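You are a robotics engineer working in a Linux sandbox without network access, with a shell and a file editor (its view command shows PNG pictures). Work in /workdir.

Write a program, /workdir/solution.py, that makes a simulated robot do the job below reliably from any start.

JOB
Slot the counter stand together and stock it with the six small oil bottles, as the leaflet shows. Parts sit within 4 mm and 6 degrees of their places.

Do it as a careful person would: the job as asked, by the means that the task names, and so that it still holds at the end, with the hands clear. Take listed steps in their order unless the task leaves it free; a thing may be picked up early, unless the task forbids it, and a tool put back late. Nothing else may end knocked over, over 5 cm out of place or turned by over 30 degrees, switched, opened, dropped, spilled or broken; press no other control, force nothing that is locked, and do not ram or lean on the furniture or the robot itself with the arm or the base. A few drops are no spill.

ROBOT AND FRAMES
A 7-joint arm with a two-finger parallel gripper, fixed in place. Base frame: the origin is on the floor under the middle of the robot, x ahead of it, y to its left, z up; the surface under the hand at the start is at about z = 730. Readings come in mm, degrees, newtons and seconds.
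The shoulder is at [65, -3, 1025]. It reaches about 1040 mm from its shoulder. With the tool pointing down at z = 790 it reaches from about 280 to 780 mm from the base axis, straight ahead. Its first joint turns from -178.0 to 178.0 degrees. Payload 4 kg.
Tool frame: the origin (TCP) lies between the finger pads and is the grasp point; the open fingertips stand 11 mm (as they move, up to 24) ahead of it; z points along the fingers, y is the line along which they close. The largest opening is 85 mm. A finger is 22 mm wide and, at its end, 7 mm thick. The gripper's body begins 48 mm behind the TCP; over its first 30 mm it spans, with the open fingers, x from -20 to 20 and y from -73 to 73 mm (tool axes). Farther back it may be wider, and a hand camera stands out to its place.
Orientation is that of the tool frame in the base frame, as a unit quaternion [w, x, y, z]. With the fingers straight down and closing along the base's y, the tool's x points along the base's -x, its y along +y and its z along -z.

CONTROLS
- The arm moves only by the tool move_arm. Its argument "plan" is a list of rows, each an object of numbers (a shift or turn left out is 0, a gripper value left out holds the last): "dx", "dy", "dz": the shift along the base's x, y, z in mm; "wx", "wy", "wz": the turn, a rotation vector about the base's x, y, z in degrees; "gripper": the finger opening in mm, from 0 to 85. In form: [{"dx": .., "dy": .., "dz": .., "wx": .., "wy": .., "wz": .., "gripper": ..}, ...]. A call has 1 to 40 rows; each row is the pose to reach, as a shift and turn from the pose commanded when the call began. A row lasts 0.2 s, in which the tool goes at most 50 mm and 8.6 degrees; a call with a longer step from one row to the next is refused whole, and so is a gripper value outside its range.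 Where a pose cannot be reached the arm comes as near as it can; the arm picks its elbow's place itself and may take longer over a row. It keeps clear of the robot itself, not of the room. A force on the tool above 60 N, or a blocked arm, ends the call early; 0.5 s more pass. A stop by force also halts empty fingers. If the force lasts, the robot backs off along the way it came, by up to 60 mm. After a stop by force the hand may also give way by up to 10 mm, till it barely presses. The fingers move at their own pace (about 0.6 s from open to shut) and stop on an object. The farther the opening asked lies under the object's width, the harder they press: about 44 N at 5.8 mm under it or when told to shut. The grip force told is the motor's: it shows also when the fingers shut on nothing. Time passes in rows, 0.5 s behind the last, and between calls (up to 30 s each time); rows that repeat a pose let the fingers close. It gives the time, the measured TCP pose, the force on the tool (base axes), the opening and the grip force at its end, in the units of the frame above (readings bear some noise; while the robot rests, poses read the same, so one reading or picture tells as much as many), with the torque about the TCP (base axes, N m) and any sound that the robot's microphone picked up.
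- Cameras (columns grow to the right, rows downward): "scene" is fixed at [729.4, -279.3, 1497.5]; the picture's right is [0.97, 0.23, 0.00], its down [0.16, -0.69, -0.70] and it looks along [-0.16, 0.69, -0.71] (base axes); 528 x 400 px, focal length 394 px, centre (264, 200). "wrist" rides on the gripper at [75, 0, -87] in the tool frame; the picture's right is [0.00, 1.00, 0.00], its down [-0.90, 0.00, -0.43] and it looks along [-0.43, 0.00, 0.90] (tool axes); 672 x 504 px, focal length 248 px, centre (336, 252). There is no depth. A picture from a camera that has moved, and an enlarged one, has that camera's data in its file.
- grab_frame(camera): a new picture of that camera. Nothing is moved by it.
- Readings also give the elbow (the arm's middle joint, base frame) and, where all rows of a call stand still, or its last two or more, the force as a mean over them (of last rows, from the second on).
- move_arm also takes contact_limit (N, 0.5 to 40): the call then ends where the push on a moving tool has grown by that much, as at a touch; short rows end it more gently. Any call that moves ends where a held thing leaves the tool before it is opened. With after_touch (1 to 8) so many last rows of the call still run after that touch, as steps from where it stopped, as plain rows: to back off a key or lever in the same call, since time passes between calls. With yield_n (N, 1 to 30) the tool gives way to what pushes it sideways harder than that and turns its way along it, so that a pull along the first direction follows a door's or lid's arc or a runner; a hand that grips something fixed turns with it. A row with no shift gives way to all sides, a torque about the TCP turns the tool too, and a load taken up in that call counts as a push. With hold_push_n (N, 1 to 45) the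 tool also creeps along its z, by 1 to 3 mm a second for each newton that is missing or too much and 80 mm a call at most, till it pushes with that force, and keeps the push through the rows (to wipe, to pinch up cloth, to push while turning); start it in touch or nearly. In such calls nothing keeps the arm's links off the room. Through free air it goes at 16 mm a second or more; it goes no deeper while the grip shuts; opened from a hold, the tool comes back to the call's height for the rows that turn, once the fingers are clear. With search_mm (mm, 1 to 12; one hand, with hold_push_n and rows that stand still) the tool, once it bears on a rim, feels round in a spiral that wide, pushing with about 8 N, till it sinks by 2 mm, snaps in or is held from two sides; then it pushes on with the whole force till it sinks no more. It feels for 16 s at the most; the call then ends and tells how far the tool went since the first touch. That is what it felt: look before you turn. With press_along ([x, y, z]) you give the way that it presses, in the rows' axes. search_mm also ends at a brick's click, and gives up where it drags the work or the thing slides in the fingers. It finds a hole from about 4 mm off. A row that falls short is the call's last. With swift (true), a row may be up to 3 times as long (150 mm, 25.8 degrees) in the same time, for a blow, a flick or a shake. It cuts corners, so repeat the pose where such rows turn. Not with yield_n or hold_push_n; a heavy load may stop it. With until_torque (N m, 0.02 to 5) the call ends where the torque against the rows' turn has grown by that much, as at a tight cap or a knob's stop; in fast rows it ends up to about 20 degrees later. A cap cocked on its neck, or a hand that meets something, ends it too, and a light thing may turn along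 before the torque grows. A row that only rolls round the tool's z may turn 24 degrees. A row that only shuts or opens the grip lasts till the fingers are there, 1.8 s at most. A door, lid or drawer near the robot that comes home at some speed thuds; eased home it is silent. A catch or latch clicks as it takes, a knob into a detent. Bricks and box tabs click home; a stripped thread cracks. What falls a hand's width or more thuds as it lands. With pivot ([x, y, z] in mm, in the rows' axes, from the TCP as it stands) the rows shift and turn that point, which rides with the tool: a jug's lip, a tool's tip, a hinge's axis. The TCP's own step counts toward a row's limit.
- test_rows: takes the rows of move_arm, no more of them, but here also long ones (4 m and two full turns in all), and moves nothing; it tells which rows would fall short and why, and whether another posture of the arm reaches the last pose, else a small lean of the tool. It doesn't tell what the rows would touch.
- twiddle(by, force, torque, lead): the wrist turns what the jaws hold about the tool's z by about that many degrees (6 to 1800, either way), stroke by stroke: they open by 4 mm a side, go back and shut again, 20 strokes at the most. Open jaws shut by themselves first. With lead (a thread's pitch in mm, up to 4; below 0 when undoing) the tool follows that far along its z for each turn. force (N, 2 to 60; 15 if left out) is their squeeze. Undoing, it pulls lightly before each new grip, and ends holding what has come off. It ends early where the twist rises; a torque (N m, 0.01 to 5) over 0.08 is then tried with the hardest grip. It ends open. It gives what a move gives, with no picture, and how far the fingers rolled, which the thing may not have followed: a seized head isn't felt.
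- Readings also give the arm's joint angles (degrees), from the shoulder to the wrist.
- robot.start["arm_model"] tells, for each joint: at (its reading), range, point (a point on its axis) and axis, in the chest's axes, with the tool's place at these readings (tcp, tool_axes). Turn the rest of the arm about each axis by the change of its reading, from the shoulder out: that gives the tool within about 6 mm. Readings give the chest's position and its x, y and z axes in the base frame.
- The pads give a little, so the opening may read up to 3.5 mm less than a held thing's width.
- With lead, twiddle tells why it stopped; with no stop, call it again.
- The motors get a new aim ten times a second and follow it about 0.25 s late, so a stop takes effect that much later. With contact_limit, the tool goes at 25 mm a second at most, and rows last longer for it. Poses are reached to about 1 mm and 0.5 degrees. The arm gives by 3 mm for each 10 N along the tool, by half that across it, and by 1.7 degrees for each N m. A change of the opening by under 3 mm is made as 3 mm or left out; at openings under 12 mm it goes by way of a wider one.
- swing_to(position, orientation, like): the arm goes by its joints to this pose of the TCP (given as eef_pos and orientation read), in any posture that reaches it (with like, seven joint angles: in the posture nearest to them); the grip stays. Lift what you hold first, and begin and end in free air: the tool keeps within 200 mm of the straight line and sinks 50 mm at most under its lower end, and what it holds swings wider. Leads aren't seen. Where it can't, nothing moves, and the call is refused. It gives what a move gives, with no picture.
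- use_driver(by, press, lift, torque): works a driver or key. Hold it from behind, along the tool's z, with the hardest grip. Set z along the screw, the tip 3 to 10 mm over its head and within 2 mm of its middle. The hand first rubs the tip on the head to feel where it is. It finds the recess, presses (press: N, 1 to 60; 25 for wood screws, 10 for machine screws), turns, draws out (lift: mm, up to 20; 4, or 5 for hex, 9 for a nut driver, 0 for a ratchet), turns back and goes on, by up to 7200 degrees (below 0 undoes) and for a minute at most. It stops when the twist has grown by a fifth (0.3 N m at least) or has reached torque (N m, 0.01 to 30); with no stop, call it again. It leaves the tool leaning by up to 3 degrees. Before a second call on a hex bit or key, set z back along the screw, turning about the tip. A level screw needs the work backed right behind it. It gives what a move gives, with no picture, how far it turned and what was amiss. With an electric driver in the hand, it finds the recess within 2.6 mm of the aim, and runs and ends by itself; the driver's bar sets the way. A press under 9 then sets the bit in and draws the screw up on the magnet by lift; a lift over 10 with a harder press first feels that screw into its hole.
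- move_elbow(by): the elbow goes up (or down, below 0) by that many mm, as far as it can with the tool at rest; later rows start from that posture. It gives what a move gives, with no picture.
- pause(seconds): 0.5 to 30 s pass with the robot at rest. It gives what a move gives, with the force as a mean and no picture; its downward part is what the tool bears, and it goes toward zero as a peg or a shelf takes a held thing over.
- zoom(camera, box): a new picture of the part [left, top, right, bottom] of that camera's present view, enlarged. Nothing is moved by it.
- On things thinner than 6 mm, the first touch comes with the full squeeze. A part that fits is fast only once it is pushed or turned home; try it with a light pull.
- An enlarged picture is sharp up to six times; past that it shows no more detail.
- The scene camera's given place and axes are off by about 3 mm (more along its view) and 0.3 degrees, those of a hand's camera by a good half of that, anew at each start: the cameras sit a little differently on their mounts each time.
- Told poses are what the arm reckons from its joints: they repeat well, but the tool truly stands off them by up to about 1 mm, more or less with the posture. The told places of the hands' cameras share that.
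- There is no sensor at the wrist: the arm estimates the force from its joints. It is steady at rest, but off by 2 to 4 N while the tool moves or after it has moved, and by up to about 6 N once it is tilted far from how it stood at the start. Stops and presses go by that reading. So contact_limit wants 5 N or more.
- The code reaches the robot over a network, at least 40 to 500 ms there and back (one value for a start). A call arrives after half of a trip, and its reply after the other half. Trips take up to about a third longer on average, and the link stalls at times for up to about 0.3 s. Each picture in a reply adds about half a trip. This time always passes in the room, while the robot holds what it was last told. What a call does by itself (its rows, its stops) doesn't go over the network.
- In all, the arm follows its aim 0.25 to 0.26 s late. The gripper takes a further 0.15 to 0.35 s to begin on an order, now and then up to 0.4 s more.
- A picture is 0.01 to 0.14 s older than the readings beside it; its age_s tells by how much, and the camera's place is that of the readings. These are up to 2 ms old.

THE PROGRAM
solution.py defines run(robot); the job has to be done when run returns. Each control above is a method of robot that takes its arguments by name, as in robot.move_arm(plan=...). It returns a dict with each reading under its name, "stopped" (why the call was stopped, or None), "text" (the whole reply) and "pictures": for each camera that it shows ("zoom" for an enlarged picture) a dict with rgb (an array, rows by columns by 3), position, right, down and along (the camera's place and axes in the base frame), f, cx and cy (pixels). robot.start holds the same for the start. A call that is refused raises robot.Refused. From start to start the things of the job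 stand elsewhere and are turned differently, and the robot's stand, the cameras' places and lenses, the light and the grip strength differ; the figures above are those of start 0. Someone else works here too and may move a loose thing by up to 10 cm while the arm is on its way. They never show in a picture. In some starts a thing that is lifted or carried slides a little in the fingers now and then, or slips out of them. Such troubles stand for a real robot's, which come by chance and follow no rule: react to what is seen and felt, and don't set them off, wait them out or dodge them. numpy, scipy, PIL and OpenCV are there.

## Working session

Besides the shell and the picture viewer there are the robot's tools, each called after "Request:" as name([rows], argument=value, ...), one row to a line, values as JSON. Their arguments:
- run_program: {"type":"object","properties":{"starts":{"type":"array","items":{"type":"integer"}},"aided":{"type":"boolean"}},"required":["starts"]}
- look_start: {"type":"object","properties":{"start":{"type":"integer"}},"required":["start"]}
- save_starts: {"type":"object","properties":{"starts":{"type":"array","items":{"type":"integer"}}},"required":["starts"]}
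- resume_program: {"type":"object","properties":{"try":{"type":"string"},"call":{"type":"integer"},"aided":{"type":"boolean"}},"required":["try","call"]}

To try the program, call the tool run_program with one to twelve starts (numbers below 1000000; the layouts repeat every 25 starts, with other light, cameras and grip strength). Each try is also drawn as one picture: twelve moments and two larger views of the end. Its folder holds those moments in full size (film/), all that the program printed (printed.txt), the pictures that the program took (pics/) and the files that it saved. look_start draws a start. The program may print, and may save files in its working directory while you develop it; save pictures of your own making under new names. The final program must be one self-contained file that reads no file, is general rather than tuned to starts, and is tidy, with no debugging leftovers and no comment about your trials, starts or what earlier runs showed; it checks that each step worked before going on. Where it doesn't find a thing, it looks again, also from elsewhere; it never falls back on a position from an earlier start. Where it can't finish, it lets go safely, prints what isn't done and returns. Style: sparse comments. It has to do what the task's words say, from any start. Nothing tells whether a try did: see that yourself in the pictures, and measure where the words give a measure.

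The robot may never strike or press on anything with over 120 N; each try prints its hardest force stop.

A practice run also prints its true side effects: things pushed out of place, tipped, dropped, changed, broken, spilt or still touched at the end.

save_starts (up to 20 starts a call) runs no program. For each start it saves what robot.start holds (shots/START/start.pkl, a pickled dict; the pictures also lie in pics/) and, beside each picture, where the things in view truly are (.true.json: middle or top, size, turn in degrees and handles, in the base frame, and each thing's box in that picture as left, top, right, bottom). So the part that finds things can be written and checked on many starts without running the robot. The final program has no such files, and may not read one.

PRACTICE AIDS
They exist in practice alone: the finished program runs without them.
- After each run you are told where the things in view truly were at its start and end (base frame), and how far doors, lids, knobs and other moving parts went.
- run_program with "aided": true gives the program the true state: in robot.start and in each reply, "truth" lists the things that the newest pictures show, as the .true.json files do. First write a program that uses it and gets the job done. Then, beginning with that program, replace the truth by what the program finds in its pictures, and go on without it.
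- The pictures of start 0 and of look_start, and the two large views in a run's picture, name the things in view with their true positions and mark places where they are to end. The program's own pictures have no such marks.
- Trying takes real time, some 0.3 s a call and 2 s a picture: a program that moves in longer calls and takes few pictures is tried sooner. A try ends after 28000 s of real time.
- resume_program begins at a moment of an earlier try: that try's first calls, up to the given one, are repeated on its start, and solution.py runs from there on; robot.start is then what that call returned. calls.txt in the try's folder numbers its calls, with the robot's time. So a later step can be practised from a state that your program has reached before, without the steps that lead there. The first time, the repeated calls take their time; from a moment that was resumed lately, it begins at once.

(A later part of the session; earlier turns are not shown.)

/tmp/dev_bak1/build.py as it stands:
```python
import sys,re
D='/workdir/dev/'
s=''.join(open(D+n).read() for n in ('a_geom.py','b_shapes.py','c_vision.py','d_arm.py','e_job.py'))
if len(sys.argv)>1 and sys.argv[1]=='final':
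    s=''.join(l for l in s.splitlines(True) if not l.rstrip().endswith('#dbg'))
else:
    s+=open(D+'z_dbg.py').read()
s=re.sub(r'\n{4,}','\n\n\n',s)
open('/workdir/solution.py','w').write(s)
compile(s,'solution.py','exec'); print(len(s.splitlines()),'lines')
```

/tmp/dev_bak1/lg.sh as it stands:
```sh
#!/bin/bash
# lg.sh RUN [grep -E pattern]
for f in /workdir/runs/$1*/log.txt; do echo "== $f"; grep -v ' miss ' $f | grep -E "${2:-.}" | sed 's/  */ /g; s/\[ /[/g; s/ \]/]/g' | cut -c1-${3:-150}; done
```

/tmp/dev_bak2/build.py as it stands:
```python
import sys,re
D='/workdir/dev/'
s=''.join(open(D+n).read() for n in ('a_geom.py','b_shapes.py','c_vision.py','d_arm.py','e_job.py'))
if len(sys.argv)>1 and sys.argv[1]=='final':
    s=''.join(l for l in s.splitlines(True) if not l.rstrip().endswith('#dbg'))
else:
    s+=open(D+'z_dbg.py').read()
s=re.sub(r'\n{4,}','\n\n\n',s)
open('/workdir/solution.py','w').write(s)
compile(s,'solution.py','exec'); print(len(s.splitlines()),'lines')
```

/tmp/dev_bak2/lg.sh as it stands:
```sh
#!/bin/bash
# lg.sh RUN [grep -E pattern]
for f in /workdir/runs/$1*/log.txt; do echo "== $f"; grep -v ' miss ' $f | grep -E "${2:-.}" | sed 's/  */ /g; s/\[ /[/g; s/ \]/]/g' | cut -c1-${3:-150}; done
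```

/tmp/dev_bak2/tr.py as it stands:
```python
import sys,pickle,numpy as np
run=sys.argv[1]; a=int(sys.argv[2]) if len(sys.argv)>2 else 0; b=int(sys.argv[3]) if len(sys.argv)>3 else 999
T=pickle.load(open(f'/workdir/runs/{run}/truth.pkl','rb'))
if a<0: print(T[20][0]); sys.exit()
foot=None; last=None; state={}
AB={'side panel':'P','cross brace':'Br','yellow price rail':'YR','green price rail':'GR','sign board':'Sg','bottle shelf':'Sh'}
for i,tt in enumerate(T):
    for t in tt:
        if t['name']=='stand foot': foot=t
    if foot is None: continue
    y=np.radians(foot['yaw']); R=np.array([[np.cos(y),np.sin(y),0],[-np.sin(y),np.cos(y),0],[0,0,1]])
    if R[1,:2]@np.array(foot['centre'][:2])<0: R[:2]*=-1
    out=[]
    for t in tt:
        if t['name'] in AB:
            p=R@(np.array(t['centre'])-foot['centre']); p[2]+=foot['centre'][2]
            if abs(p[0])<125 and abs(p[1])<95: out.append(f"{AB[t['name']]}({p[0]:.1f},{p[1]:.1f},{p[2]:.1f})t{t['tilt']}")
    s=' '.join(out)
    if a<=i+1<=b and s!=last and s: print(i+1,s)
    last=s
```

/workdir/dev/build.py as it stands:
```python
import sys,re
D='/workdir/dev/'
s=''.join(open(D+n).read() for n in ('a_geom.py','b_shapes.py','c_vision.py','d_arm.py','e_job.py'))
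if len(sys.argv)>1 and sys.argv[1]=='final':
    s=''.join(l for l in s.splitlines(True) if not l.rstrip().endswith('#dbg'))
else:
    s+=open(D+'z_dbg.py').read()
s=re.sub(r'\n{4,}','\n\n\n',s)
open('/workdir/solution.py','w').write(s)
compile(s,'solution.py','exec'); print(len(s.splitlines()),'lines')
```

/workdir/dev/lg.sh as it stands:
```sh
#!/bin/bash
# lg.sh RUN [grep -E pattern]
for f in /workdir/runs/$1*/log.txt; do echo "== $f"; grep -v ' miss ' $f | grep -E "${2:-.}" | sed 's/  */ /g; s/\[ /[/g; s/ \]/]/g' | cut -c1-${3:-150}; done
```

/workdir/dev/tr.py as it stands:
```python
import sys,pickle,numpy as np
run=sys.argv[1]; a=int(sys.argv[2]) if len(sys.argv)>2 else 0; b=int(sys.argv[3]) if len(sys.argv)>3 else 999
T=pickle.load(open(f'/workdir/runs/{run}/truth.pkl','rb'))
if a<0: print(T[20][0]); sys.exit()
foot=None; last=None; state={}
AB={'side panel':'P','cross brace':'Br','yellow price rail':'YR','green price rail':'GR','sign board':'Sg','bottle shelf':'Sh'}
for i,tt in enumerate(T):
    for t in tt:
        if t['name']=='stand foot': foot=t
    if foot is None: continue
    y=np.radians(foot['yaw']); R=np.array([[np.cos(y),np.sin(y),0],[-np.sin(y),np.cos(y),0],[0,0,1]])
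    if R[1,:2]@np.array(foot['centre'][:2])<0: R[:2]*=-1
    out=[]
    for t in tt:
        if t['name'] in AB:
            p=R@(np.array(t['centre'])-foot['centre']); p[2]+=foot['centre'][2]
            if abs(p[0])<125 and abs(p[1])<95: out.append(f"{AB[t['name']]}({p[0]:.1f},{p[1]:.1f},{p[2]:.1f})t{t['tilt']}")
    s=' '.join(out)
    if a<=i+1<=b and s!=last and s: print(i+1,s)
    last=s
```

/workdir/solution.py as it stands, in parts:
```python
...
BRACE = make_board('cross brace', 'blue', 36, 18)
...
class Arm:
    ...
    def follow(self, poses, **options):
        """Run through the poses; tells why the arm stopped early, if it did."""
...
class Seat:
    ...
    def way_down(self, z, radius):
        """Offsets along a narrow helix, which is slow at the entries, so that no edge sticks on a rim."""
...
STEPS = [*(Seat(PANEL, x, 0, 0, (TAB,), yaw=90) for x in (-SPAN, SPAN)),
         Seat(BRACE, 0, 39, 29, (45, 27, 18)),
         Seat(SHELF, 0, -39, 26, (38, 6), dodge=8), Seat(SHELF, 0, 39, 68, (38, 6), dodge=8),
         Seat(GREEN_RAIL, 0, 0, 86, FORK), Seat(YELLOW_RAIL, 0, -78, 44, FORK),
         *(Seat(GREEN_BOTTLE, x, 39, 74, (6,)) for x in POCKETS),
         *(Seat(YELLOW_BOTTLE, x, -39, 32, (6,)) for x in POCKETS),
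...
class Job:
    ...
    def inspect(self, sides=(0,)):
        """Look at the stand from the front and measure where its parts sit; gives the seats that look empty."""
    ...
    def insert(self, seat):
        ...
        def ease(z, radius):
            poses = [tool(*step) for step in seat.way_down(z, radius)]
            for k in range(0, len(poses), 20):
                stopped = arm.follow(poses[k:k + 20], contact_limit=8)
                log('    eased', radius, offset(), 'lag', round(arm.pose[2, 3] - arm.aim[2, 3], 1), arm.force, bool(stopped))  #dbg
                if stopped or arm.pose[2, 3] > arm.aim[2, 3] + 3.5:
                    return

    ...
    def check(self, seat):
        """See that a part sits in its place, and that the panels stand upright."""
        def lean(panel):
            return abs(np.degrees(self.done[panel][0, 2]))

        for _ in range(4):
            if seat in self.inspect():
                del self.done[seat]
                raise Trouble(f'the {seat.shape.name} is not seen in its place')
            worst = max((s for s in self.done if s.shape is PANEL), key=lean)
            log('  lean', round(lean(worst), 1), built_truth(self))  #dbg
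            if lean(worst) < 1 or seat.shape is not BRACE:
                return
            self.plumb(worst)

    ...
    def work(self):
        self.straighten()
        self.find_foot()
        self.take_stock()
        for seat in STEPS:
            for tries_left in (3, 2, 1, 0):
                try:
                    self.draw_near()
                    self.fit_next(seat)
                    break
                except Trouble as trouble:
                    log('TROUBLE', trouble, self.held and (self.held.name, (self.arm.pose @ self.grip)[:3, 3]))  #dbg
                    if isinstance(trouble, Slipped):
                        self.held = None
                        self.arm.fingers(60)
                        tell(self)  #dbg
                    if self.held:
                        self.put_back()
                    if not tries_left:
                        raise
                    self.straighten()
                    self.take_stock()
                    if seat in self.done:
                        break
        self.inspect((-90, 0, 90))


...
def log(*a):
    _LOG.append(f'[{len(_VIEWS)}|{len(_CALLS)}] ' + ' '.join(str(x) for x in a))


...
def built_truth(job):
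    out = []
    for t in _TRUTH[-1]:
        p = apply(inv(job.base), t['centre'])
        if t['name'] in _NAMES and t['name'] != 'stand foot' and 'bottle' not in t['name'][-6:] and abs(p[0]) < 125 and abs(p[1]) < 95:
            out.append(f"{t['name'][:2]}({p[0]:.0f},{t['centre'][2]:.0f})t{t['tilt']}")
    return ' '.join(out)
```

Request:
run_program(starts=[0,1,2,3,4,7], aided=true)

```text
start 0: the program ran to its end; ended at 1118 s after 579 calls; force stops 0; side effects: none; picture: runs/021_start0/film.png
truly, at the start (base frame, mm): stand foot middle [587.0, 397.0, 740.0], turned -54.0 degrees; side panel middle [444.0, 526.0, 845.0], turned -34.0 degrees; side panel middle [686.0, 240.0, 845.0], turned -55.0 degrees; cross brace middle [410.0, 549.0, 760.0], turned 56.0 degrees; yellow price rail middle [375.0, 573.0, 756.0], turned 56.0 degrees; green price rail middle [734.0, 171.0, 756.0], turned 35.0 degrees; sign board middle [710.0, 206.0, 769.0], turned 35.0 degrees; bottle shelf middle [330.0, 312.0, 736.0], turned -54.0 degrees; small palm oil bottle middle [219.0, 440.0, 788.0], turned 34.0 degrees; small palm oil bottle middle [343.0, 675.0, 788.0], turned 120.0 degrees; small palm oil bottle middle [278.0, 570.0, 788.0], turned 38.0 degrees; bottle shelf middle [520.0, 136.0, 736.0], turned -40.0 degrees; small coconut oil bottle middle [715.0, 55.0, 788.0], turned -65.0 degrees; small coconut oil bottle middle [880.0, 211.0, 788.0], turned 133.0 degrees; small coconut oil bottle middle [614.0, 17.0, 788.0], turned -113.0 degrees; pan rest middle [98.0, 622.0, 807.0], turned -135.0 degrees
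truly, at the end (base frame, mm): stand foot middle [512.0, 354.0, 740.0], turned -53.0 degrees; side panel middle [457.0, 427.0, 842.0], turned -53.0 degrees; side panel middle [571.0, 276.0, 842.0], turned -53.0 degrees; cross brace middle [544.0, 376.0, 786.0], turned -53.0 degrees; yellow price rail middle [451.0, 305.0, 797.0], turned 127.0 degrees; green price rail middle [514.0, 351.0, 838.0], turned -53.0 degrees; sign board middle [710.0, 206.0, 769.0], turned 35.0 degrees; bottle shelf middle [482.0, 330.0, 770.0], turned 127.0 degrees; small palm oil bottle middle [447.0, 376.0, 828.0], turned 0.0 degrees; small palm oil bottle middle [306.0, 718.0, 749.0], turned 70.0 degrees; small palm oil bottle middle [482.0, 330.0, 828.0], turned 0.0 degrees; bottle shelf middle [545.0, 376.0, 812.0], turned -53.0 degrees; small coconut oil bottle middle [544.0, 375.0, 870.0], turned -28.0 degrees; small coconut oil bottle middle [579.0, 330.0, 870.0], turned -165.0 degrees; small coconut oil bottle middle [510.0, 420.0, 870.0], turned -70.0 degrees
lies small palm oil bottle [306.0, 718.0, 749.0] 90
Not done: the yellow bottle was not found
["[86|374] TROUBLE a part slipped out of the fingers ('green bottle', array([822.43, 233.85,", "[108|486] TROUBLE a part slipped out of the fingers ('yellow bottle', array([342.87, 674.6", '[117|519] TROUBLE the yellow bottle was not found None', '[126|549] TROUBLE the yellow bottle was not found None', '[135|579] TROUBLE the yellow bottle was not found None'] 12 done
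views 135 time 1118.2 cpu 116

start 1: the program ran to its end; ended at 642 s after 312 calls; force stops 0; side effects: none; picture: runs/021_start1/film.png
truly, at the start (base frame, mm): stand foot middle [508.0, 387.0, 740.0], turned -37.0 degrees; side panel middle [395.0, 527.0, 845.0], turned -41.0 degrees; side panel middle [611.0, 246.0, 845.0], turned -45.0 degrees; cross brace middle [364.0, 554.0, 760.0], turned 49.0 degrees; yellow price rail middle [332.0, 582.0, 756.0], turned 49.0 degrees; green price rail middle [670.0, 187.0, 756.0], turned 45.0 degrees; sign board middle [641.0, 216.0, 769.0], turned 45.0 degrees; bottle shelf middle [219.0, 414.0, 736.0], turned -44.0 degrees; small palm oil bottle middle [249.0, 728.0, 788.0], turned -92.0 degrees; small palm oil bottle middle [204.0, 584.0, 788.0], turned -141.0 degrees; small palm oil bottle middle [429.0, 725.0, 788.0], turned 40.0 degrees; bottle shelf middle [432.0, 228.0, 736.0], turned -45.0 degrees; small coconut oil bottle middle [667.0, 77.0, 788.0], turned 178.0 degrees; small coconut oil bottle middle [752.0, 141.0, 788.0], turned -125.0 degrees; small coconut oil bottle middle [811.0, 351.0, 788.0], turned 85.0 degrees; board holder middle [641.0, 216.0, 742.0], turned -45.0 degrees
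truly, at the end (base frame, mm): stand foot middle [493.0, 372.0, 740.0], turned -36.0 degrees; side panel middle [418.0, 426.0, 842.0], turned -36.0 degrees; side panel middle [571.0, 314.0, 842.0], turned -36.0 degrees; cross brace middle [516.0, 403.0, 786.0], turned -36.0 degrees; yellow price rail middle [332.0, 582.0, 756.0], turned 49.0 degrees; green price rail middle [670.0, 187.0, 756.0], turned 45.0 degrees; sign board middle [641.0, 216.0, 769.0], turned 45.0 degrees; bottle shelf middle [517.0, 402.0, 815.0], turned 144.0 degrees; small palm oil bottle middle [249.0, 728.0, 788.0], turned -92.0 degrees; small palm oil bottle middle [204.0, 584.0, 788.0], turned -141.0 degrees; small palm oil bottle middle [429.0, 725.0, 788.0], turned 40.0 degrees; bottle shelf middle [470.0, 340.0, 770.0], turned -36.0 degrees; small coconut oil bottle middle [667.0, 77.0, 788.0], turned 178.0 degrees; small coconut oil bottle middle [752.0, 141.0, 788.0], turned -125.0 degrees; small coconut oil bottle middle [811.0, 351.0, 788.0], turned 85.0 degrees
lies bottle shelf [517.0, 402.0, 815.0] 6
Not done: the shelf was not found
["[53|219] TROUBLE a part slipped out of the fingers ('shelf', array([527.94, 420.16, 814.67", '[62|252] TROUBLE the shelf was not found None', '[71|282] TROUBLE the shelf was not found None', '[80|312] TROUBLE the shelf was not found None'] 4 done
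views 80 time 641.5 cpu 141

start 2: the program ran to its end; ended at 1230 s after 594 calls; force stops 0; side effects: none; picture: runs/021_start2/film.png
truly, at the start (base frame, mm): stand foot middle [499.0, 319.0, 740.0], turned -55.0 degrees; side panel middle [376.0, 518.0, 845.0], turned -39.0 degrees; side panel middle [637.0, 141.0, 845.0], turned -47.0 degrees; cross brace middle [343.0, 545.0, 760.0], turned 51.0 degrees; yellow price rail middle [311.0, 571.0, 756.0], turned 51.0 degrees; green price rail middle [694.0, 79.0, 756.0], turned 43.0 degrees; sign board middle [666.0, 110.0, 769.0], turned 43.0 degrees; bottle shelf middle [288.0, 273.0, 736.0], turned -48.0 degrees; small palm oil bottle middle [214.0, 586.0, 788.0], turned -122.0 degrees; small palm oil bottle middle [171.0, 491.0, 788.0], turned 156.0 degrees; small palm oil bottle middle [242.0, 429.0, 788.0], turned -142.0 degrees; bottle shelf middle [458.0, 118.0, 736.0], turned -39.0 degrees; small coconut oil bottle middle [664.0, -16.0, 788.0], turned -39.0 degrees; small coconut oil bottle middle [573.0, -33.0, 788.0], turned -1.0 degrees; small coconut oil bottle middle [864.0, 186.0, 788.0], turned -93.0 degrees; pan rest middle [63.0, 586.0, 807.0], turned -135.0 degrees
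truly, at the end (base frame, mm): stand foot middle [499.0, 320.0, 740.0], turned -55.0 degrees; side panel middle [446.0, 394.0, 842.0], turned -55.0 degrees; side panel middle [555.0, 239.0, 842.0], turned -55.0 degrees; cross brace middle [531.0, 341.0, 787.0], turned -55.0 degrees; yellow price rail middle [436.0, 273.0, 797.0], turned 125.0 degrees; green price rail middle [501.0, 317.0, 839.0], turned -55.0 degrees; sign board middle [567.0, 359.0, 947.0], turned -55.0 degrees; bottle shelf middle [532.0, 340.0, 812.0], turned -55.0 degrees; small palm oil bottle middle [500.0, 250.0, 828.0], turned -161.0 degrees; small palm oil bottle middle [467.0, 297.0, 828.0], turned 116.0 degrees; small palm oil bottle middle [434.0, 343.0, 828.0], turned -167.0 degrees; bottle shelf middle [467.0, 296.0, 770.0], turned -55.0 degrees; small coconut oil bottle middle [565.0, 293.0, 870.0], turned 0.0 degrees; small coconut oil bottle middle [531.0, 340.0, 870.0], turned 28.0 degrees; small coconut oil bottle middle [498.0, 386.0, 870.0], turned -73.0 degrees; board holder middle [666.0, 110.0, 742.0], turned -47.0 degrees
['[48|194] TROUBLE the shelf is not where it was None', "[60|238] TROUBLE a part slipped out of the fingers ('shelf', array([363.01, 206.27, 754.2 ", "[102|429] TROUBLE a part slipped out of the fingers ('green bottle', array([665.48, -16.06"] 14 done
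views 137 time 1229.9 cpu 167

start 3: the program ran to its end; ended at 1011 s after 535 calls; force stops 0; side effects: none; picture: runs/021_start3/film.png
truly, at the start (base frame, mm): stand foot middle [515.0, 273.0, 740.0], turned 149.0 degrees; side panel middle [321.0, 386.0, 845.0], turned -40.0 degrees; side panel middle [640.0, 104.0, 845.0], turned -49.0 degrees; cross brace middle [288.0, 413.0, 760.0], turned 50.0 degrees; yellow price rail middle [256.0, 440.0, 756.0], turned 50.0 degrees; green price rail middle [695.0, 41.0, 756.0], turned 41.0 degrees; sign board middle [667.0, 73.0, 769.0], turned 41.0 degrees; bottle shelf middle [294.0, 204.0, 736.0], turned -50.0 degrees; small palm oil bottle middle [187.0, 476.0, 788.0], turned -163.0 degrees; small palm oil bottle middle [286.0, 616.0, 788.0], turned 9.0 degrees; small palm oil bottle middle [353.0, 587.0, 788.0], turned 115.0 degrees; bottle shelf middle [462.0, 39.0, 736.0], turned -49.0 degrees; small coconut oil bottle middle [753.0, 6.0, 788.0], turned -83.0 degrees; small coconut oil bottle middle [567.0, -84.0, 788.0], turned -9.0 degrees; small coconut oil bottle middle [856.0, 105.0, 788.0], turned 160.0 degrees; board holder middle [667.0, 73.0, 742.0], turned -49.0 degrees
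truly, at the end (base frame, mm): stand foot middle [515.0, 273.0, 740.0], turned 149.0 degrees; side panel middle [435.0, 321.0, 842.0], turned -31.0 degrees; side panel middle [597.0, 223.0, 842.0], turned -32.0 degrees; cross brace middle [535.0, 306.0, 786.0], turned 149.0 degrees; yellow price rail middle [475.0, 206.0, 797.0], turned -31.0 degrees; green price rail middle [516.0, 272.0, 839.0], turned -31.0 degrees; sign board middle [558.0, 338.0, 947.0], turned -31.0 degrees; bottle shelf middle [536.0, 306.0, 812.0], turned 149.0 degrees; small palm oil bottle middle [495.0, 240.0, 828.0], turned -179.0 degrees; small palm oil bottle middle [543.0, 210.0, 828.0], turned -7.0 degrees; small palm oil bottle middle [446.0, 268.0, 828.0], turned 114.0 degrees; bottle shelf middle [494.0, 239.0, 770.0], turned -31.0 degrees; small coconut oil bottle middle [536.0, 305.0, 870.0], turned -26.0 degrees; small coconut oil bottle middle [487.0, 336.0, 870.0], turned 65.0 degrees; small coconut oil bottle middle [583.0, 276.0, 870.0], turned -155.0 degrees; board holder middle [667.0, 73.0, 742.0], turned -49.0 degrees
["[70|318] TROUBLE a part slipped out of the fingers ('green bottle', array([753.65,   6.19,"] 14 done
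views 115 time 1011.4 cpu 93

start 4: the program ran to its end; ended at 1266 s after 659 calls; force stops 0; side effects: none; picture: runs/021_start4/film.png
truly, at the start (base frame, mm): stand foot middle [599.0, 266.0, 740.0], turned -137.0 degrees; side panel middle [462.0, 429.0, 845.0], turned -27.0 degrees; side panel middle [731.0, 159.0, 845.0], turned -52.0 degrees; cross brace middle [425.0, 449.0, 760.0], turned 63.0 degrees; yellow price rail middle [388.0, 468.0, 756.0], turned 63.0 degrees; green price rail middle [783.0, 93.0, 756.0], turned 38.0 degrees; sign board middle [757.0, 126.0, 769.0], turned 38.0 degrees; bottle shelf middle [340.0, 274.0, 736.0], turned -46.0 degrees; small palm oil bottle middle [212.0, 414.0, 788.0], turned -150.0 degrees; small palm oil bottle middle [130.0, 422.0, 788.0], turned -30.0 degrees; small palm oil bottle middle [337.0, 614.0, 788.0], turned 58.0 degrees; bottle shelf middle [529.0, 38.0, 736.0], turned -55.0 degrees; small coconut oil bottle middle [664.0, -75.0, 788.0], turned 4.0 degrees; small coconut oil bottle middle [955.0, 192.0, 788.0], turned 159.0 degrees; small coconut oil bottle middle [896.0, 58.0, 788.0], turned 172.0 degrees; board holder middle [425.0, 449.0, 742.0], turned -27.0 degrees
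truly, at the end (base frame, mm): stand foot middle [597.0, 265.0, 740.0], turned -138.0 degrees; side panel middle [528.0, 203.0, 842.0], turned -138.0 degrees; side panel middle [668.0, 330.0, 842.0], turned -138.0 degrees; cross brace middle [623.0, 237.0, 786.0], turned 43.0 degrees; yellow price rail middle [545.0, 323.0, 796.0], turned 42.0 degrees; green price rail middle [598.0, 266.0, 838.0], turned 42.0 degrees; sign board middle [702.0, 197.0, 743.0], turned 41.0 degrees; bottle shelf middle [571.0, 294.0, 770.0], turned -138.0 degrees; small palm oil bottle middle [571.0, 295.0, 828.0], turned 87.0 degrees; small palm oil bottle middle [528.0, 256.0, 828.0], turned -153.0 degrees; small palm oil bottle middle [614.0, 331.0, 828.0], turned -50.0 degrees; bottle shelf middle [624.0, 237.0, 812.0], turned 42.0 degrees; small coconut oil bottle middle [624.0, 236.0, 870.0], turned -43.0 degrees; small coconut oil bottle middle [665.0, 275.0, 870.0], turned 98.0 degrees; small coconut oil bottle middle [582.0, 199.0, 870.0], turned 124.0 degrees
lies sign board [702.0, 197.0, 743.0] 69
Not done: the sign board was not found
["[45|200] TROUBLE a part slipped out of the fingers ('shelf', array([338.61, 274.55, 752.  ", '[62|272] TROUBLE the shelf is not where it was None', "[125|566] TROUBLE a part slipped out of the fingers ('sign board', array([681.01, 186.54, ", '[134|599] TROUBLE the sign board was not found None', '[143|629] TROUBLE the sign board was not found None', '[152|659] TROUBLE the sign board was not found None'] 13 done
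views 152 time 1266.3 cpu 180

start 7: the program ran to its end; ended at 1015 s after 497 calls; force stops 0; side effects: none; picture: runs/021_start7/film.png
truly, at the start (base frame, mm): stand foot middle [558.0, 303.0, 740.0], turned -44.0 degrees; side panel middle [414.0, 405.0, 845.0], turned -51.0 degrees; side panel middle [637.0, 101.0, 845.0], turned -61.0 degrees; cross brace middle [387.0, 438.0, 760.0], turned 39.0 degrees; yellow price rail middle [360.0, 470.0, 756.0], turned 39.0 degrees; green price rail middle [677.0, 28.0, 756.0], turned 29.0 degrees; sign board middle [657.0, 65.0, 769.0], turned 29.0 degrees; bottle shelf middle [312.0, 231.0, 736.0], turned -44.0 degrees; small palm oil bottle middle [262.0, 481.0, 788.0], turned 52.0 degrees; small palm oil bottle middle [195.0, 536.0, 788.0], turned -48.0 degrees; small palm oil bottle middle [449.0, 206.0, 788.0], turned -116.0 degrees; bottle shelf middle [560.0, -86.0, 736.0], turned -48.0 degrees; small coconut oil bottle middle [780.0, 171.0, 788.0], turned 132.0 degrees; small coconut oil bottle middle [678.0, -79.0, 788.0], turned 131.0 degrees; small coconut oil bottle middle [829.0, 95.0, 788.0], turned -54.0 degrees; board holder middle [657.0, 65.0, 742.0], turned -61.0 degrees
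truly, at the end (base frame, mm): stand foot middle [562.0, 305.0, 740.0], turned -44.0 degrees; side panel middle [495.0, 370.0, 842.0], turned -44.0 degrees; side panel middle [632.0, 239.0, 842.0], turned -43.0 degrees; cross brace middle [590.0, 333.0, 786.0], turned 137.0 degrees; yellow price rail middle [509.0, 248.0, 796.0], turned 137.0 degrees; green price rail middle [563.0, 305.0, 838.0], turned -43.0 degrees; sign board middle [618.0, 360.0, 953.0], turned -43.0 degrees; bottle shelf middle [536.0, 277.0, 770.0], turned 137.0 degrees; small palm oil bottle middle [535.0, 277.0, 828.0], turned 35.0 degrees; small palm oil bottle middle [578.0, 237.0, 828.0], turned -76.0 degrees; small palm oil bottle middle [495.0, 315.0, 828.0], turned -100.0 degrees; bottle shelf middle [590.0, 333.0, 812.0], turned 136.0 degrees; small coconut oil bottle middle [548.0, 372.0, 870.0], turned 163.0 degrees; small coconut oil bottle middle [632.0, 293.0, 870.0], turned 177.0 degrees; small coconut oil bottle middle [589.0, 332.0, 870.0], turned -8.0 degrees; board holder middle [657.0, 65.0, 742.0], turned -61.0 degrees
[] 14 done
views 116 time 1014.4 cpu 96
```

```bash
cd /workdir; for f in runs/021_start*/log.txt; do echo == $f; grep -B7 -A2 'slipped out' $f | grep -v 'in hand wide' | sed -E 's/ +/ /g; s/ j \[[^]]*\]//; s/\[ /[/g' | cut -c1-190; done
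```

```text
== runs/021_start0/log.txt
[85|369] miss [-0.21 -0.04 1.2 ] [0.16 -0.16 -0.09] F [0.8 0. -1.2] [0.16, -0.12, -0.01] 
[86|371] sight [0.11 0.17 0. 0. 0. 0. ] 1.0 err [-0.6 -0.4 0.2] tilt 0
[86|372] fingers 0 23.2 
[86|372] width 23.2 [0.5 0. 0.1] 44.2
[86|373] miss [-0.21 -0.44 -0.5 ] [0.08 -0.17 -0.23] F [0.3 -0.6 -2.4] [-0.11, -0.21, -0.15] 
[86|373] bearers [1.72 -0.26 -0.25]
[86|374] miss [238.21 -90.75 -17.5 ] [-0.36 -0.14 -41.89] F [1.7 -1.4 -1. ] [0.17, -0.04, 0.09] stopped in row 4: the held thing left the tool; the commanded pose is now the measured one
[86|374] TROUBLE a part slipped out of the fingers ('green bottle', array([822.43, 233.85, 812.48]))
[86|375] fingers 60 59.6 
[86|378] miss [-0.2 0.7 0.14] [0.06 0.24 0.05] F [0.4 -1. -3.2] [0.26, -0.5, 0.08] 
--
[107|480] sight [0.65 -0.39 0. 0. 0. -0. ] 1.0 err [0. 0.9 0.2] tilt 0
[107|481] miss [0.06 -0.24 0.24] [-0.13 -0.08 0.05] F [0.4 -0.5 -0.1] [0.26, -0.08, 0.01] 
[107|482] miss [0.26 -0.04 0.14] [-0.03 -0.02 0.06] F [0.5 0.2 0.5] [-0.1, -0.1, 0.04] 
[108|484] sight [-0.09 0.03 0. 0. 0. -0. ] 1.0 err [0.1 0.9 0.2] tilt 0
[108|485] fingers 0 23.2 
[108|485] width 23.2 [0.4 0.2 0.5] 44.3
[108|486] miss [-0.84 0.16 0.64] [0.02 -0.13 0.15] F [1. -0.4 -2. ] [0.03, -0.08, -0.01] stopped in row 5: the held thing left the tool; the commanded pose is now the measured one
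[108|486] TROUBLE a part slipped out of the fingers ('yellow bottle', array([342.87, 674.66, 754.41]))
[108|487] fingers 60 60.4 
[108|489] LIES small palm oil bottle [306.0, 718.0, 749.0] 70.0 90
== runs/021_start1/log.txt
[51|213] pushed [-0.32 -0.14 3.02 -0.55 0.21 -0.01] [-0.4 0.7 -1.1] [-0.02, 0.06, 0.08]
[51|214] miss [-0.1 -0.2 -0.2] [0.43 -0.5 0.14] F [-0.5 1.1 -0.5] [-0.01, -0.03, 0.16] 
[51|214] CAUGHT shelf [-0.21 -0.02 3.32]
[53|217] in hand [-0.09 -0.04 -0.13 0.29 -0.88 -0.02] 0.94
[53|218] miss [0.23 -0.3 -2.21] [0.36 -0.35 0.12] F [0. 2. -5.2] [-0.21, -0.3, 0.17] 
[53|219] miss [-0.28 -0.58 6.39] [0.6 -0.42 -0.19] F [-0.3 2.8 -1.9] [-0.14, 0.0, 0.05] stopped in row 6: the held thing left the tool; the commanded pose is now the measured one
[53|219] TROUBLE a part slipped out of the fingers ('shelf', array([527.94, 420.16, 814.67]))
[53|220] fingers 60 60.5 
[53|222] LIES bottle shelf [517.0, 402.0, 815.0] 144.0 6
== runs/021_start2/log.txt
[58|231] sight [-0.19 0.18 0. 0. 0. 0.04] 0.98 err [-1. -0.7 0. ] tilt 0
[58|232] miss [0.46 0.57 -0.04] [0.07 0.31 0.3 ] F [2.2 -0.5 0.3] [0.12, 0.35, 0.06] 
[58|233] miss [0.26 -0.03 0.16] [0.07 0.31 0.3 ] F [1.8 0.9 0.1] [-0.19, 0.19, 0.09] 
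[60|236] sight [0.05 -0.03 0. 0. 0. 0.01] 0.89 err [-1. -0.7 0. ] tilt 0
[60|237] fingers 0 54.1 
[60|237] width 54.1 [1.8 -1.9 0.6] 39.6
[60|238] miss [0.06 -0.23 0.46] [0.02 0.21 0.3 ] F [-0.8 -0.7 -0.5] [0.06, -0.2, -0.07] stopped in row 5: the held thing left the tool; the commanded pose is now the measured one
[60|238] TROUBLE a part slipped out of the fingers ('shelf', array([363.01, 206.27, 754.2 ]))
[60|239] fingers 60 60.5 
[60|242] miss [-0.7 0.1 0.49] [0.1 -0.05 0.01] F [1. -1.5 -1.8] [0.2, 0.16, 0.08] 
--
[101|423] sight [-0.06 0.07 0. 0. 0. 0. ] 0.87 err [-1. -0.3 0.2] tilt 0
[101|424] miss [-1.03 0.09 -0.29] [0.13 0.07 -0.1 ] F [2.2 -0.5 -1.9] [-0.02, 0.32, 0.12] 
[101|425] miss [-0.33 0.29 -0.39] [0.13 0.07 -0.1 ] F [3.2 -0.7 1.4] [-0.07, 0.6, -0.03] 
[102|427] sight [-0.06 0.01 0. 0. 0. 0. ] 0.96 err [-1. -0.3 0.2] tilt 0
[102|428] fingers 0 23.2 
[102|428] width 23.2 [3. -0.7 1.4] 39.9
[102|429] miss [0.27 0.19 0.51] [0.01 0.07 -0.11] F [1.8 0.1 -0.3] [-0.07, 0.24, -0.15] stopped in row 5: the held thing left the tool; the commanded pose is now the measured one
[102|429] TROUBLE a part slipped out of the fingers ('green bottle', array([665.48, -16.06, 754.5 ]))
[102|430] fingers 60 60.0 
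[102|433] miss [-0.4 0. 0.14] [0. -0. -0.] F [0.5 -0.8 -1.4] [0.11, 0.14, 0.01] 
== runs/021_start3/log.txt
[69|312] sight [-0.15 -0.18 0. 0. 0. 0. ] 0.87 err [-0.9 -0.3 0.2] tilt 0
[69|313] miss [-0.12 -0.51 -0.26] [-0.07 -0.06 -0.36] F [2. 0.8 1.1] [-0.11, 0.14, 0.12] 
[69|314] miss [0.28 -0.41 -0.96] [-0.07 -0.06 -0.36] F [0.8 1.2 1.6] [-0.17, -0.07, 0.15] 
[70|316] sight [0.07 -0.27 0. 0. 0. 0. ] 0.91 err [-1. 0. 0.2] tilt 0
[70|317] fingers 0 23.2 
[70|317] width 23.2 [0.8 1.1 1.6] 27.5
[70|318] miss [0.18 -0.31 0.24] [-0.07 -0.06 -0.36] F [0. 0.5 1.3] [-0.09, -0.1, 0.1] stopped in row 5: the held thing left the tool; the commanded pose is now the measured one
[70|318] TROUBLE a part slipped out of the fingers ('green bottle', array([753.65, 6.19, 754.5 ]))
[70|319] fingers 60 60.3 
[70|322] miss [-0.4 -0.4 -0.02] [0. 0. -0.] F [0.9 1.2 0.8] [-0.07, -0.03, 0.04] 
== runs/021_start4/log.txt
[43|193] sight [-0.63 0.06 0. 0. 0. -0.09] 0.95 err [-1.3 -0.6 0. ] tilt 0
[43|194] miss [-0.34 0.45 -0.5 ] [-0.19 -0.32 -0.24] F [0.7 -0.3 0.7] [0.27, -0.15, 0.12] 
[43|195] miss [0.06 0.25 0.2 ] [-0.19 -0.32 -0.24] F [0.9 -1.6 1.4] [0.33, -0.03, 0.16] 
[45|198] sight [-0.02 0.24 0. 0. 0. -0.01] 0.64 err [-1.3 -0.9 0. ] tilt 0
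[45|199] fingers 0 54.1 
[45|199] width 54.1 [-0.7 -1.2 0.9] 23.6
[45|200] miss [0.26 0.65 -2.2 ] [-0.04 -0.26 -0.24] F [-0.6 -0.7 0.4] [0.16, -0.26, 0.02] stopped in row 5: the held thing left the tool; the commanded pose is now the measured one
[45|200] TROUBLE a part slipped out of the fingers ('shelf', array([338.61, 274.55, 752. ]))
[45|201] fingers 60 59.5 
[45|204] miss [0.1 0. 0.85] [0. 0. -0.] F [1. 0.2 0.4] [-0.05, 0.13, 0.08] 
--
[125|563] sight [-0.25 0.03 0. 0. 0. 0.01] 0.96 err [0.6 -1.6 -0.5] tilt 0
[125|564] fingers 0 6.1 
[125|564] width 6.1 [1.4 0.3 -0.1] 22.3
[125|565] miss [-0.7 0.29 0.23] [-0.2 0.13 0.03] F [1.3 0.6 -1.4] [0.16, 0.11, 0.06] 
[125|565] bearers [-2.54 -0.61 -0.04] [-4.53 -0.26 -0.27]
[125|566] SOUND ['heard: thud']
[125|566] miss [30.57 -24.7 -15.1 ] [-0.12 0.17 -1.41] F [0.9 0.4 0. ] [0.19, 0.11, 0.12] stopped in row 9: the held thing left the tool; the commanded pose is now the measured one
[125|566] TROUBLE a part slipped out of the fingers ('sign board', array([681.01, 186.54, 941.89]))
[125|567] fingers 60 60.0 
[125|569] LIES sign board [702.0, 197.0, 743.0] 41.0 69
== runs/021_start7/log.txt
```

```bash
cd /workdir && dev/lg.sh 021 'CAUGHT|pressed|plumbed' 110; for f in runs/021_start*/log.txt; do echo == $f; grep -E 'pick|in hand [^w]' $f | sed -E 's/ +/ /g; s/\[ /[/g' | awk '/pick/{n=$3" "$4} /in hand/{z=$6; if (z<-1.2||z>1.2) print n, $0}'; grep ' lean [0-9.]* [a-z]' $f | tail -1 | cut -c1-200; done
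```

```text
== /workdir/runs/021_start0/log.txt
[38|146] CAUGHT cross brace [-0.36 0.26 16.77]
[40|153] CAUGHT cross brace [0.29 -0.1 16.4]
[42|162] CAUGHT cross brace [2.23 0.72 2.33]
[45|178] plumbed 7.062025786273807 [-0.47 0.35 0.59] [1.1 -1.2 -0.3]
== /workdir/runs/021_start1/log.txt
[32|125] CAUGHT cross brace [-0.08 0.23 16.88]
[34|134] CAUGHT cross brace [2.33 0.29 2.31]
[37|150] plumbed 7.25895848437257 [-0.28 -0.12 0.47] [0.9 0.6 -1.3]
[51|214] CAUGHT shelf [-0.21 -0.02 3.32]
== /workdir/runs/021_start2/log.txt
[36|138] CAUGHT cross brace [2.19 0.12 2.42]
[39|151] plumbed 11.421386456129099 [-0.01 -1.33 -0.09] [1.3 -1.9 1.3]
== /workdir/runs/021_start3/log.txt
[37|148] plumbed 3.5353659996453644 [-0.22 0.55 0.34] [2.6 -0.6 -0.6]
[38|158] plumbed 3.4444257391293007 [-0.1 -0.43 0.09] [1.8 -0.5 0.7]
[39|168] plumbed 3.836943056633757 [0.15 -0.14 -0.16] [1.7 0.9 -0.3]
[40|178] plumbed 4.374326407793063 [-0.01 0.16 0.21] [2.1 0.6 -0.1]
== /workdir/runs/021_start4/log.txt
[36|138] CAUGHT cross brace [-1.84 0.39 2.97]
[39|154] plumbed -3.844351424813013 [0.26 -0.58 -0.21] [0.8 0. -0.3]
[40|164] plumbed -4.657334524705277 [0.02 -1.06 -0.] [0.5 1.8 0.2]
[41|174] plumbed -4.096149319444052 [-0.09 -0.33 0.31] [0.5 1.9 0.1]
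[42|184] plumbed -4.456817249767681 [0.63 -0.39 0.01] [2. 1.2 0.4]
== /workdir/runs/021_start7/log.txt
[36|137] CAUGHT cross brace [-0.12 -0.41 16.67]
[45|177] CAUGHT shelf [0.33 -0.23 5.97]
[47|183] CAUGHT shelf [0.45 1.13 4.5]
[56|220] CAUGHT shelf [0.07 -0.34 9.41]
[97|421] CAUGHT yellow bottle [0.59 -0.2 2.05]
[110|480] CAUGHT sign board [1.7 0.1 5.3]
== runs/021_start0/log.txt
green rail [65|264] in hand [-0. 0.16 -3.4 0. -0. -0.03] 1.0
[106|473]   lean 1.9 si(-92,842)t2 si(97,842)t1 cr(1,786)t1 ye(1,797)t0 gr(3,838)t0 bo(0,770)t0 bo(1,812)t0
== runs/021_start1/log.txt
shelf [0. [50|205] in hand [0.09 -0.02 -6.4 -0.12 0.34 0.42] 0.93
[45|186]   lean 1.4 si(-91,842)t1 si(96,841)t0 cr(2,786)t1 bo(1,770)t0
== runs/021_start2/log.txt
[134|585]   lean 2.2 si(-92,842)t2 si(97,842)t2 cr(-0,787)t1 ye(1,797)t0 gr(2,839)t0 si(6,947)t0 bo(1,812)t0 bo(-0,770)t0
== runs/021_start3/log.txt
shelf [0. [52|230] in hand [0.08 -0.54 -5.67 -0.23 0.21 -0.2 ] 0.92
green rail [59|261] in hand [-0. 0.27 -2.5 0. 0. -0.08] 1.0
green bottle [88|407] in hand [0.13 0.12 -3.33 0.06 -0.54 -0. ] 0.87
[112|526]   lean 1.2 si(-94,842)t1 si(96,842)t1 cr(-0,786)t1 ye(0,797)t1 gr(1,839)t1 si(3,947)t0 bo(0,812)t0 bo(-1,770)t0
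== runs/021_start4/log.txt
shelf [0. [59|252] in hand [0.03 -0.46 -3.34 -0.04 0.15 -0.18] 0.96
green bottle [95|411] in hand [0.07 -0.01 -5.62 0. 0.13 0. ] 0.95
[122|551]   lean 1.3 si(93,842)t1 si(-96,842)t1 cr(-0,786)t1 ye(-1,796)t0 gr(-1,838)t0 bo(-0,770)t0 bo(-1,812)t0
== runs/021_start7/log.txt
shelf [0. [47|180] in hand [0.31 0.01 -2.8 0.07 1.74 -0.06] 0.88
shelf [0. [55|214] in hand [0.29 0.67 -5.4 0.02 0.67 -0.02] 0.82
green rail [64|251] in hand [0. 0.58 -2.45 -0. 0. 0.34] 0.98
green bottle [81|337] in hand [0. 0.62 -2.24 -0.23 0.5 -0. ] 0.92
yellow bottle [98|423] in hand [0.22 -0. -3.7 0.02 0.42 0. ] 0.73
sign board [112|483] in hand [0. 0.33 -5.29 -0. -0. -0.17] 0.95
[113|488]   lean 1.0 si(-93,842)t1 si(97,842)t0 cr(1,786)t1 ye(1,796)t0 gr(1,838)t0 si(3,953)t4 bo(1,770)t0 bo(1,812)t0
```

```bash
cd /workdir && for s in 0 2 3 7; do echo == $s; awk '/pick cross/{f=1} /pick shelf/{f=0} f' runs/021_start$s/log.txt | grep -E 'eased|pushed|CAUGHT|lean [0-9.]* [a-z]|bearers|plumbed|stand' | sed -E 's/ +/ /g; s/\[ /[/g' | cut -c1-130; done; python dev/tr.py 021_start3 30 47
```

```text
== 0
[35|133] bearers [0.02 -0.32 0.4 ] [0.16 -0.26 0.56]
[38|138] stand [0.36 0.11 0. 0. 0. 0.03] 0.93
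[38|140] eased 1.4 [-0.55 1.23 42.79] lag 0.4 [-0.7 -1.3 -0.2] False
[38|141] eased 1.4 [-0.23 0.21 36.68] lag 2.3 [0.1 -0.3 2.9] False
[38|142] eased 1.4 [0.13 0.48 27.29] lag 1.7 [-0.8 -1.9 3.5] False
[38|143] eased 1.4 [-0.4 0.21 22.88] lag 1.3 [1. 1.7 3.3] False
[38|144] eased 1.4 [-0.49 0.31 17.29] lag 1.3 [-0.8 -1.5 3.5] False
[38|145] eased 1.4 [-0.36 0.26 16.77] lag 0.0 [0.1 -0.1 0.3] True
[38|146] CAUGHT cross brace [-0.36 0.26 16.77]
[40|151] eased 2.0 [-0.17 0.24 17.12] lag 1.2 [-1.9 -3.5 3.8] False
[40|152] eased 2.0 [0.23 -0.18 16.4 ] lag 0.0 [0.2 -0.3 -0.2] True
[40|153] CAUGHT cross brace [0.29 -0.1 16.4 ]
[42|158] eased 1.4 [0.45 0.52 16.83] lag 1.5 [-1.2 -2. 3.2] False
[42|159] eased 1.4 [0.95 0.4 9.2 ] lag 1.9 [1.9 0.2 3.2] False
[42|160] eased 1.4 [1.95 0.61 3.51] lag 3.5 [0.5 -4.1 6.3] False
[42|161] pushed [2.32 0.66 2.01 0.05 0.01 0.09] [0. -2.3 0.9] [-0.02, -0.23, 0.01]
[42|162] CAUGHT cross brace [2.23 0.72 2.33]
[44|167] eased 2.6 [-1.51 1.43 1.28] lag 1.3 [0.8 -0.3 2.5] False
[44|168] pushed [-1.61 0.51 0.99 0.19 -0.04 0.24] [1.2 0.2 -0.7] [-0.2, -0.18, 0.06]
[45|173] bearers [1.33 -0.31 0.45] [1.27 -0.22 0.29]
[45|173] lean 2.1 si(-92,842)t2 si(98,842)t2 cr(1,786)t1
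[45|178] plumbed 7.062025786273807 [-0.47 0.35 0.59] [1.1 -1.2 -0.3]
[46|183] bearers [0.56 -0.17 0.29] [0.16 -0.2 0.4 ]
[46|183] lean 0.9 si(-94,842)t1 si(95,842)t0 cr(-0,788)t1
== 2
[33|123] bearers [-0.07 -0.07 -0.3 ] [-0.18 -0.27 -0.13]
[36|128] stand [0.07 0.07 0. 0. 0. -0.07] 0.88
[36|130] eased 1.4 [-0.9 0.78 42.5 ] lag 0.1 [0.9 -0.6 -1.9] False
[36|131] eased 1.4 [-0.3 0.16 36.7 ] lag 2.3 [2.5 -0.9 1.6] False
[36|132] eased 1.4 [-0.73 0.13 26.51] lag 0.9 [0.3 -2.1 2.5] False
[36|133] eased 1.4 [-0.16 -0.1 22.7 ] lag 1.1 [1.6 1.7 2.2] False
[36|134] eased 1.4 [0.47 0.27 16.11] lag 0.1 [0.3 -3.1 0.7] False
[36|135] eased 1.4 [0.47 -0.31 11.12] lag 0.7 [3.1 0.9 1.9] False
[36|136] eased 1.4 [2.03 -0.04 3.09] lag 3.1 [1.5 -3.5 6.7] False
[36|137] pushed [2.22 0.23 2.1 0.16 -0.04 -0.11] [2.2 -1.1 1.2] [-0.04, -0.01, -0.09]
[36|138] CAUGHT cross brace [2.19 0.12 2.42]
[39|146] bearers [2.06 -0.18 0.23] [2.25 -0.26 0.44]
[39|146] lean 3.6 si(-90,842)t4 si(99,842)t3 cr(1,788)t0
[39|151] plumbed 11.421386456129099 [-0.01 -1.33 -0.09] [1.3 -1.9 1.3]
[40|156] bearers [-0.51 -0.16 0.32] [0.09 -0.22 0.53]
[40|156] lean 0.3 si(-97,842)t0 si(94,842)t0 cr(-2,794)t4
== 3
[33|124] bearers [0.13 -0.2 0.1 ] [0.02 -0.58 -0. ]
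[36|129] stand [-0.09 -0.14 0. 0. 0. -0.03] 0.93
[36|131] eased 1.4 [-0.42 0.93 41.76] lag -0.6 [2.6 -0.6 -1.6] False
[36|132] eased 1.4 [-0.59 -0.1 34.59] lag 0.2 [0.2 3.4 0.4] False
[36|133] eased 1.4 [0.23 0.63 25.66] lag 0.1 [1.2 -1.4 -0.6] False
[36|134] eased 1.4 [-1.22 0.06 22.17] lag 0.6 [2.2 2.9 -0.5] False
[36|135] eased 1.4 [-0.35 0.37 16.25] lag 0.3 [2.3 -0.9 -0.6] False
[36|136] eased 1.4 [0.51 -0.04 10.88] lag 0.5 [0.9 1.6 0.6] False
[36|137] eased 1.4 [-0.02 0.13 1.59] lag 1.6 [0.8 0.9 3. ] False
[36|138] pushed [-0.13 -0.02 1.59 0.05 -0.11 0.2 ] [0.7 0.7 1. ] [0.12, -0.03, -0.04]
[37|143] bearers [0.59 -0.25 0.19] [0.06 -0.34 -0.18]
[37|143] lean 1.2 si(-94,842)t1 si(95,841)t0 cr(0,786)t0
[37|148] plumbed 3.5353659996453644 [-0.22 0.55 0.34] [2.6 -0.6 -0.6]
[38|153] bearers [0.57 -0.17 -0.08] [0.06 -0.35 -0.42]
[38|153] lean 1.1 si(-94,842)t1 si(95,841)t0 cr(-1,786)t0
[38|158] plumbed 3.4444257391293007 [-0.1 -0.43 0.09] [1.8 -0.5 0.7]
[39|163] bearers [0.65 -0.17 -0.03] [0.1 -0.3 -0.25]
[39|163] lean 1.2 si(-94,842)t1 si(95,841)t0 cr(-0,786)t0
[39|168] plumbed 3.836943056633757 [0.15 -0.14 -0.16] [1.7 0.9 -0.3]
[40|173] bearers [0.76 -0.19 0.01] [0.17 -0.33 -0.36]
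[40|173] lean 1.4 si(-94,842)t1 si(95,842)t0 cr(-0,786)t0
[40|178] plumbed 4.374326407793063 [-0.01 0.16 0.21] [2.1 0.6 -0.1]
== 7
[33|124] bearers [0.07 -0.2 0.17] [0.13 -0.34 0.5 ]
[36|129] stand [-0.59 0.05 0. 0. 0. 0.1 ] 0.92
[36|131] eased 1.4 [-1.11 0.96 42.17] lag -0.2 [1.8 1.9 -0.5] False
[36|132] eased 1.4 [0.25 -0.13 37.07] lag 2.7 [0.9 1.3 3.3] False
[36|133] eased 1.4 [-0.04 -0.02 26.18] lag 0.6 [0.1 -0.9 3.8] False
[36|134] eased 1.4 [0.39 -0.28 23.17] lag 1.6 [1.8 3.8 3.3] False
[36|135] eased 1.4 [0.39 -0.03 17.68] lag 1.7 [0.4 -0.2 4. ] False
[36|136] eased 1.4 [-0.22 -0.3 16.26] lag 5.9 [-0.2 2. 8.4] False
[36|137] CAUGHT cross brace [-0.12 -0.41 16.67]
[38|142] eased 2.0 [-0.74 0.02 14.95] lag -0.9 [0.2 -1.2 0.3] False
[38|143] eased 2.0 [-1.11 -0.29 10.25] lag 0.8 [1.2 4.1 1.4] False
[38|144] eased 2.0 [0.08 -0.4 1.93] lag 1.9 [-0.6 1.4 5.9] False
[38|145] pushed [-0.32 0.44 1.12 0. 0.09 -0.07] [0.3 1.4 1.6] [-0.41, -0.1, -0.01]
[39|150] bearers [0.51 -0.51 1.22] [0.23 -0.52 1.61]
[39|150] lean 0.5 si(-94,842)t1 si(95,842)t0 cr(1,786)t0
30 P(-95.5,-0.2,841.0)t0 P(95.2,-1.1,841.0)t0
34 P(-95.5,-0.2,841.0)t0 P(95.2,-1.1,841.0)t0 Br(0.1,38.6,842.0)t0
35 P(-95.5,-0.2,841.0)t0 P(95.2,-1.1,841.0)t0 Br(0.7,37.7,842.0)t0
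37 P(-93.8,0.8,842.0)t1 P(94.7,-0.3,841.0)t0 Br(0.1,38.6,786.0)t0
38 P(-93.8,0.8,842.0)t1 P(94.7,-0.3,841.0)t0 Br(-0.4,39.4,786.0)t0
39 P(-93.8,0.8,842.0)t1 P(94.7,-0.3,841.0)t0 Br(0.1,38.6,786.0)t0
40 P(-93.8,0.8,842.0)t1 P(94.7,-0.3,842.0)t0 Br(0.1,38.6,786.0)t0
41 P(-93.3,-0.1,842.0)t1 P(94.7,-0.3,842.0)t0 Br(0.1,38.6,786.0)t0
44 P(-93.3,-0.1,842.0)t1 P(94.7,-0.3,842.0)t0 Br(0.1,38.6,786.0)t0 Sh(0.0,-46.6,820.0)t0
47 P(-93.8,0.8,842.0)t1 P(94.7,-0.3,841.0)t0 Br(-0.4,39.4,786.0)t0 Sh(-0.1,-38.6,770.0)t0
```

```bash
cd /workdir && python dev/build.py && python - <<'E'
s=open('solution.py').read()
s=s.replace('''            for k in range(0, len(poses), 20):
                stopped = arm.follow(poses[k:k + 20], contact_limit=8)
''','''            steps = seat.way_down(z, radius)
            cuts = [k for k in range(len(poses)) if (k % 20 == 0 and (shape is not BRACE or steps[k][2] > 19)) or (shape is BRACE and steps[k][2] <= 19 and k % (8 if steps[k][2] > 12.6 else 3) == 0)] + [len(poses)]
            for k, k2 in zip(cuts, cuts[1:]):
                stopped = arm.follow(poses[k:k2], contact_limit=8)
                if shape is BRACE and steps[k2 - 1][2] < 20:
                    self.robot.zoom(camera='wrist', box=[0, 0, 672, 504]); log('      TRUE', built_truth(self), 'T', arm.reply['torque'])
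''')
s=s.replace("        for seat in STEPS:\n            for tries_left","        for seat in STEPS[:3]:\n            for tries_left").replace("        self.inspect((-90, 0, 90))\n","").replace("if lean(worst) < 1 or seat.shape is not BRACE:","if True:")
open('solution.py','w').write(s)
E
```

```text
1408 lines
```

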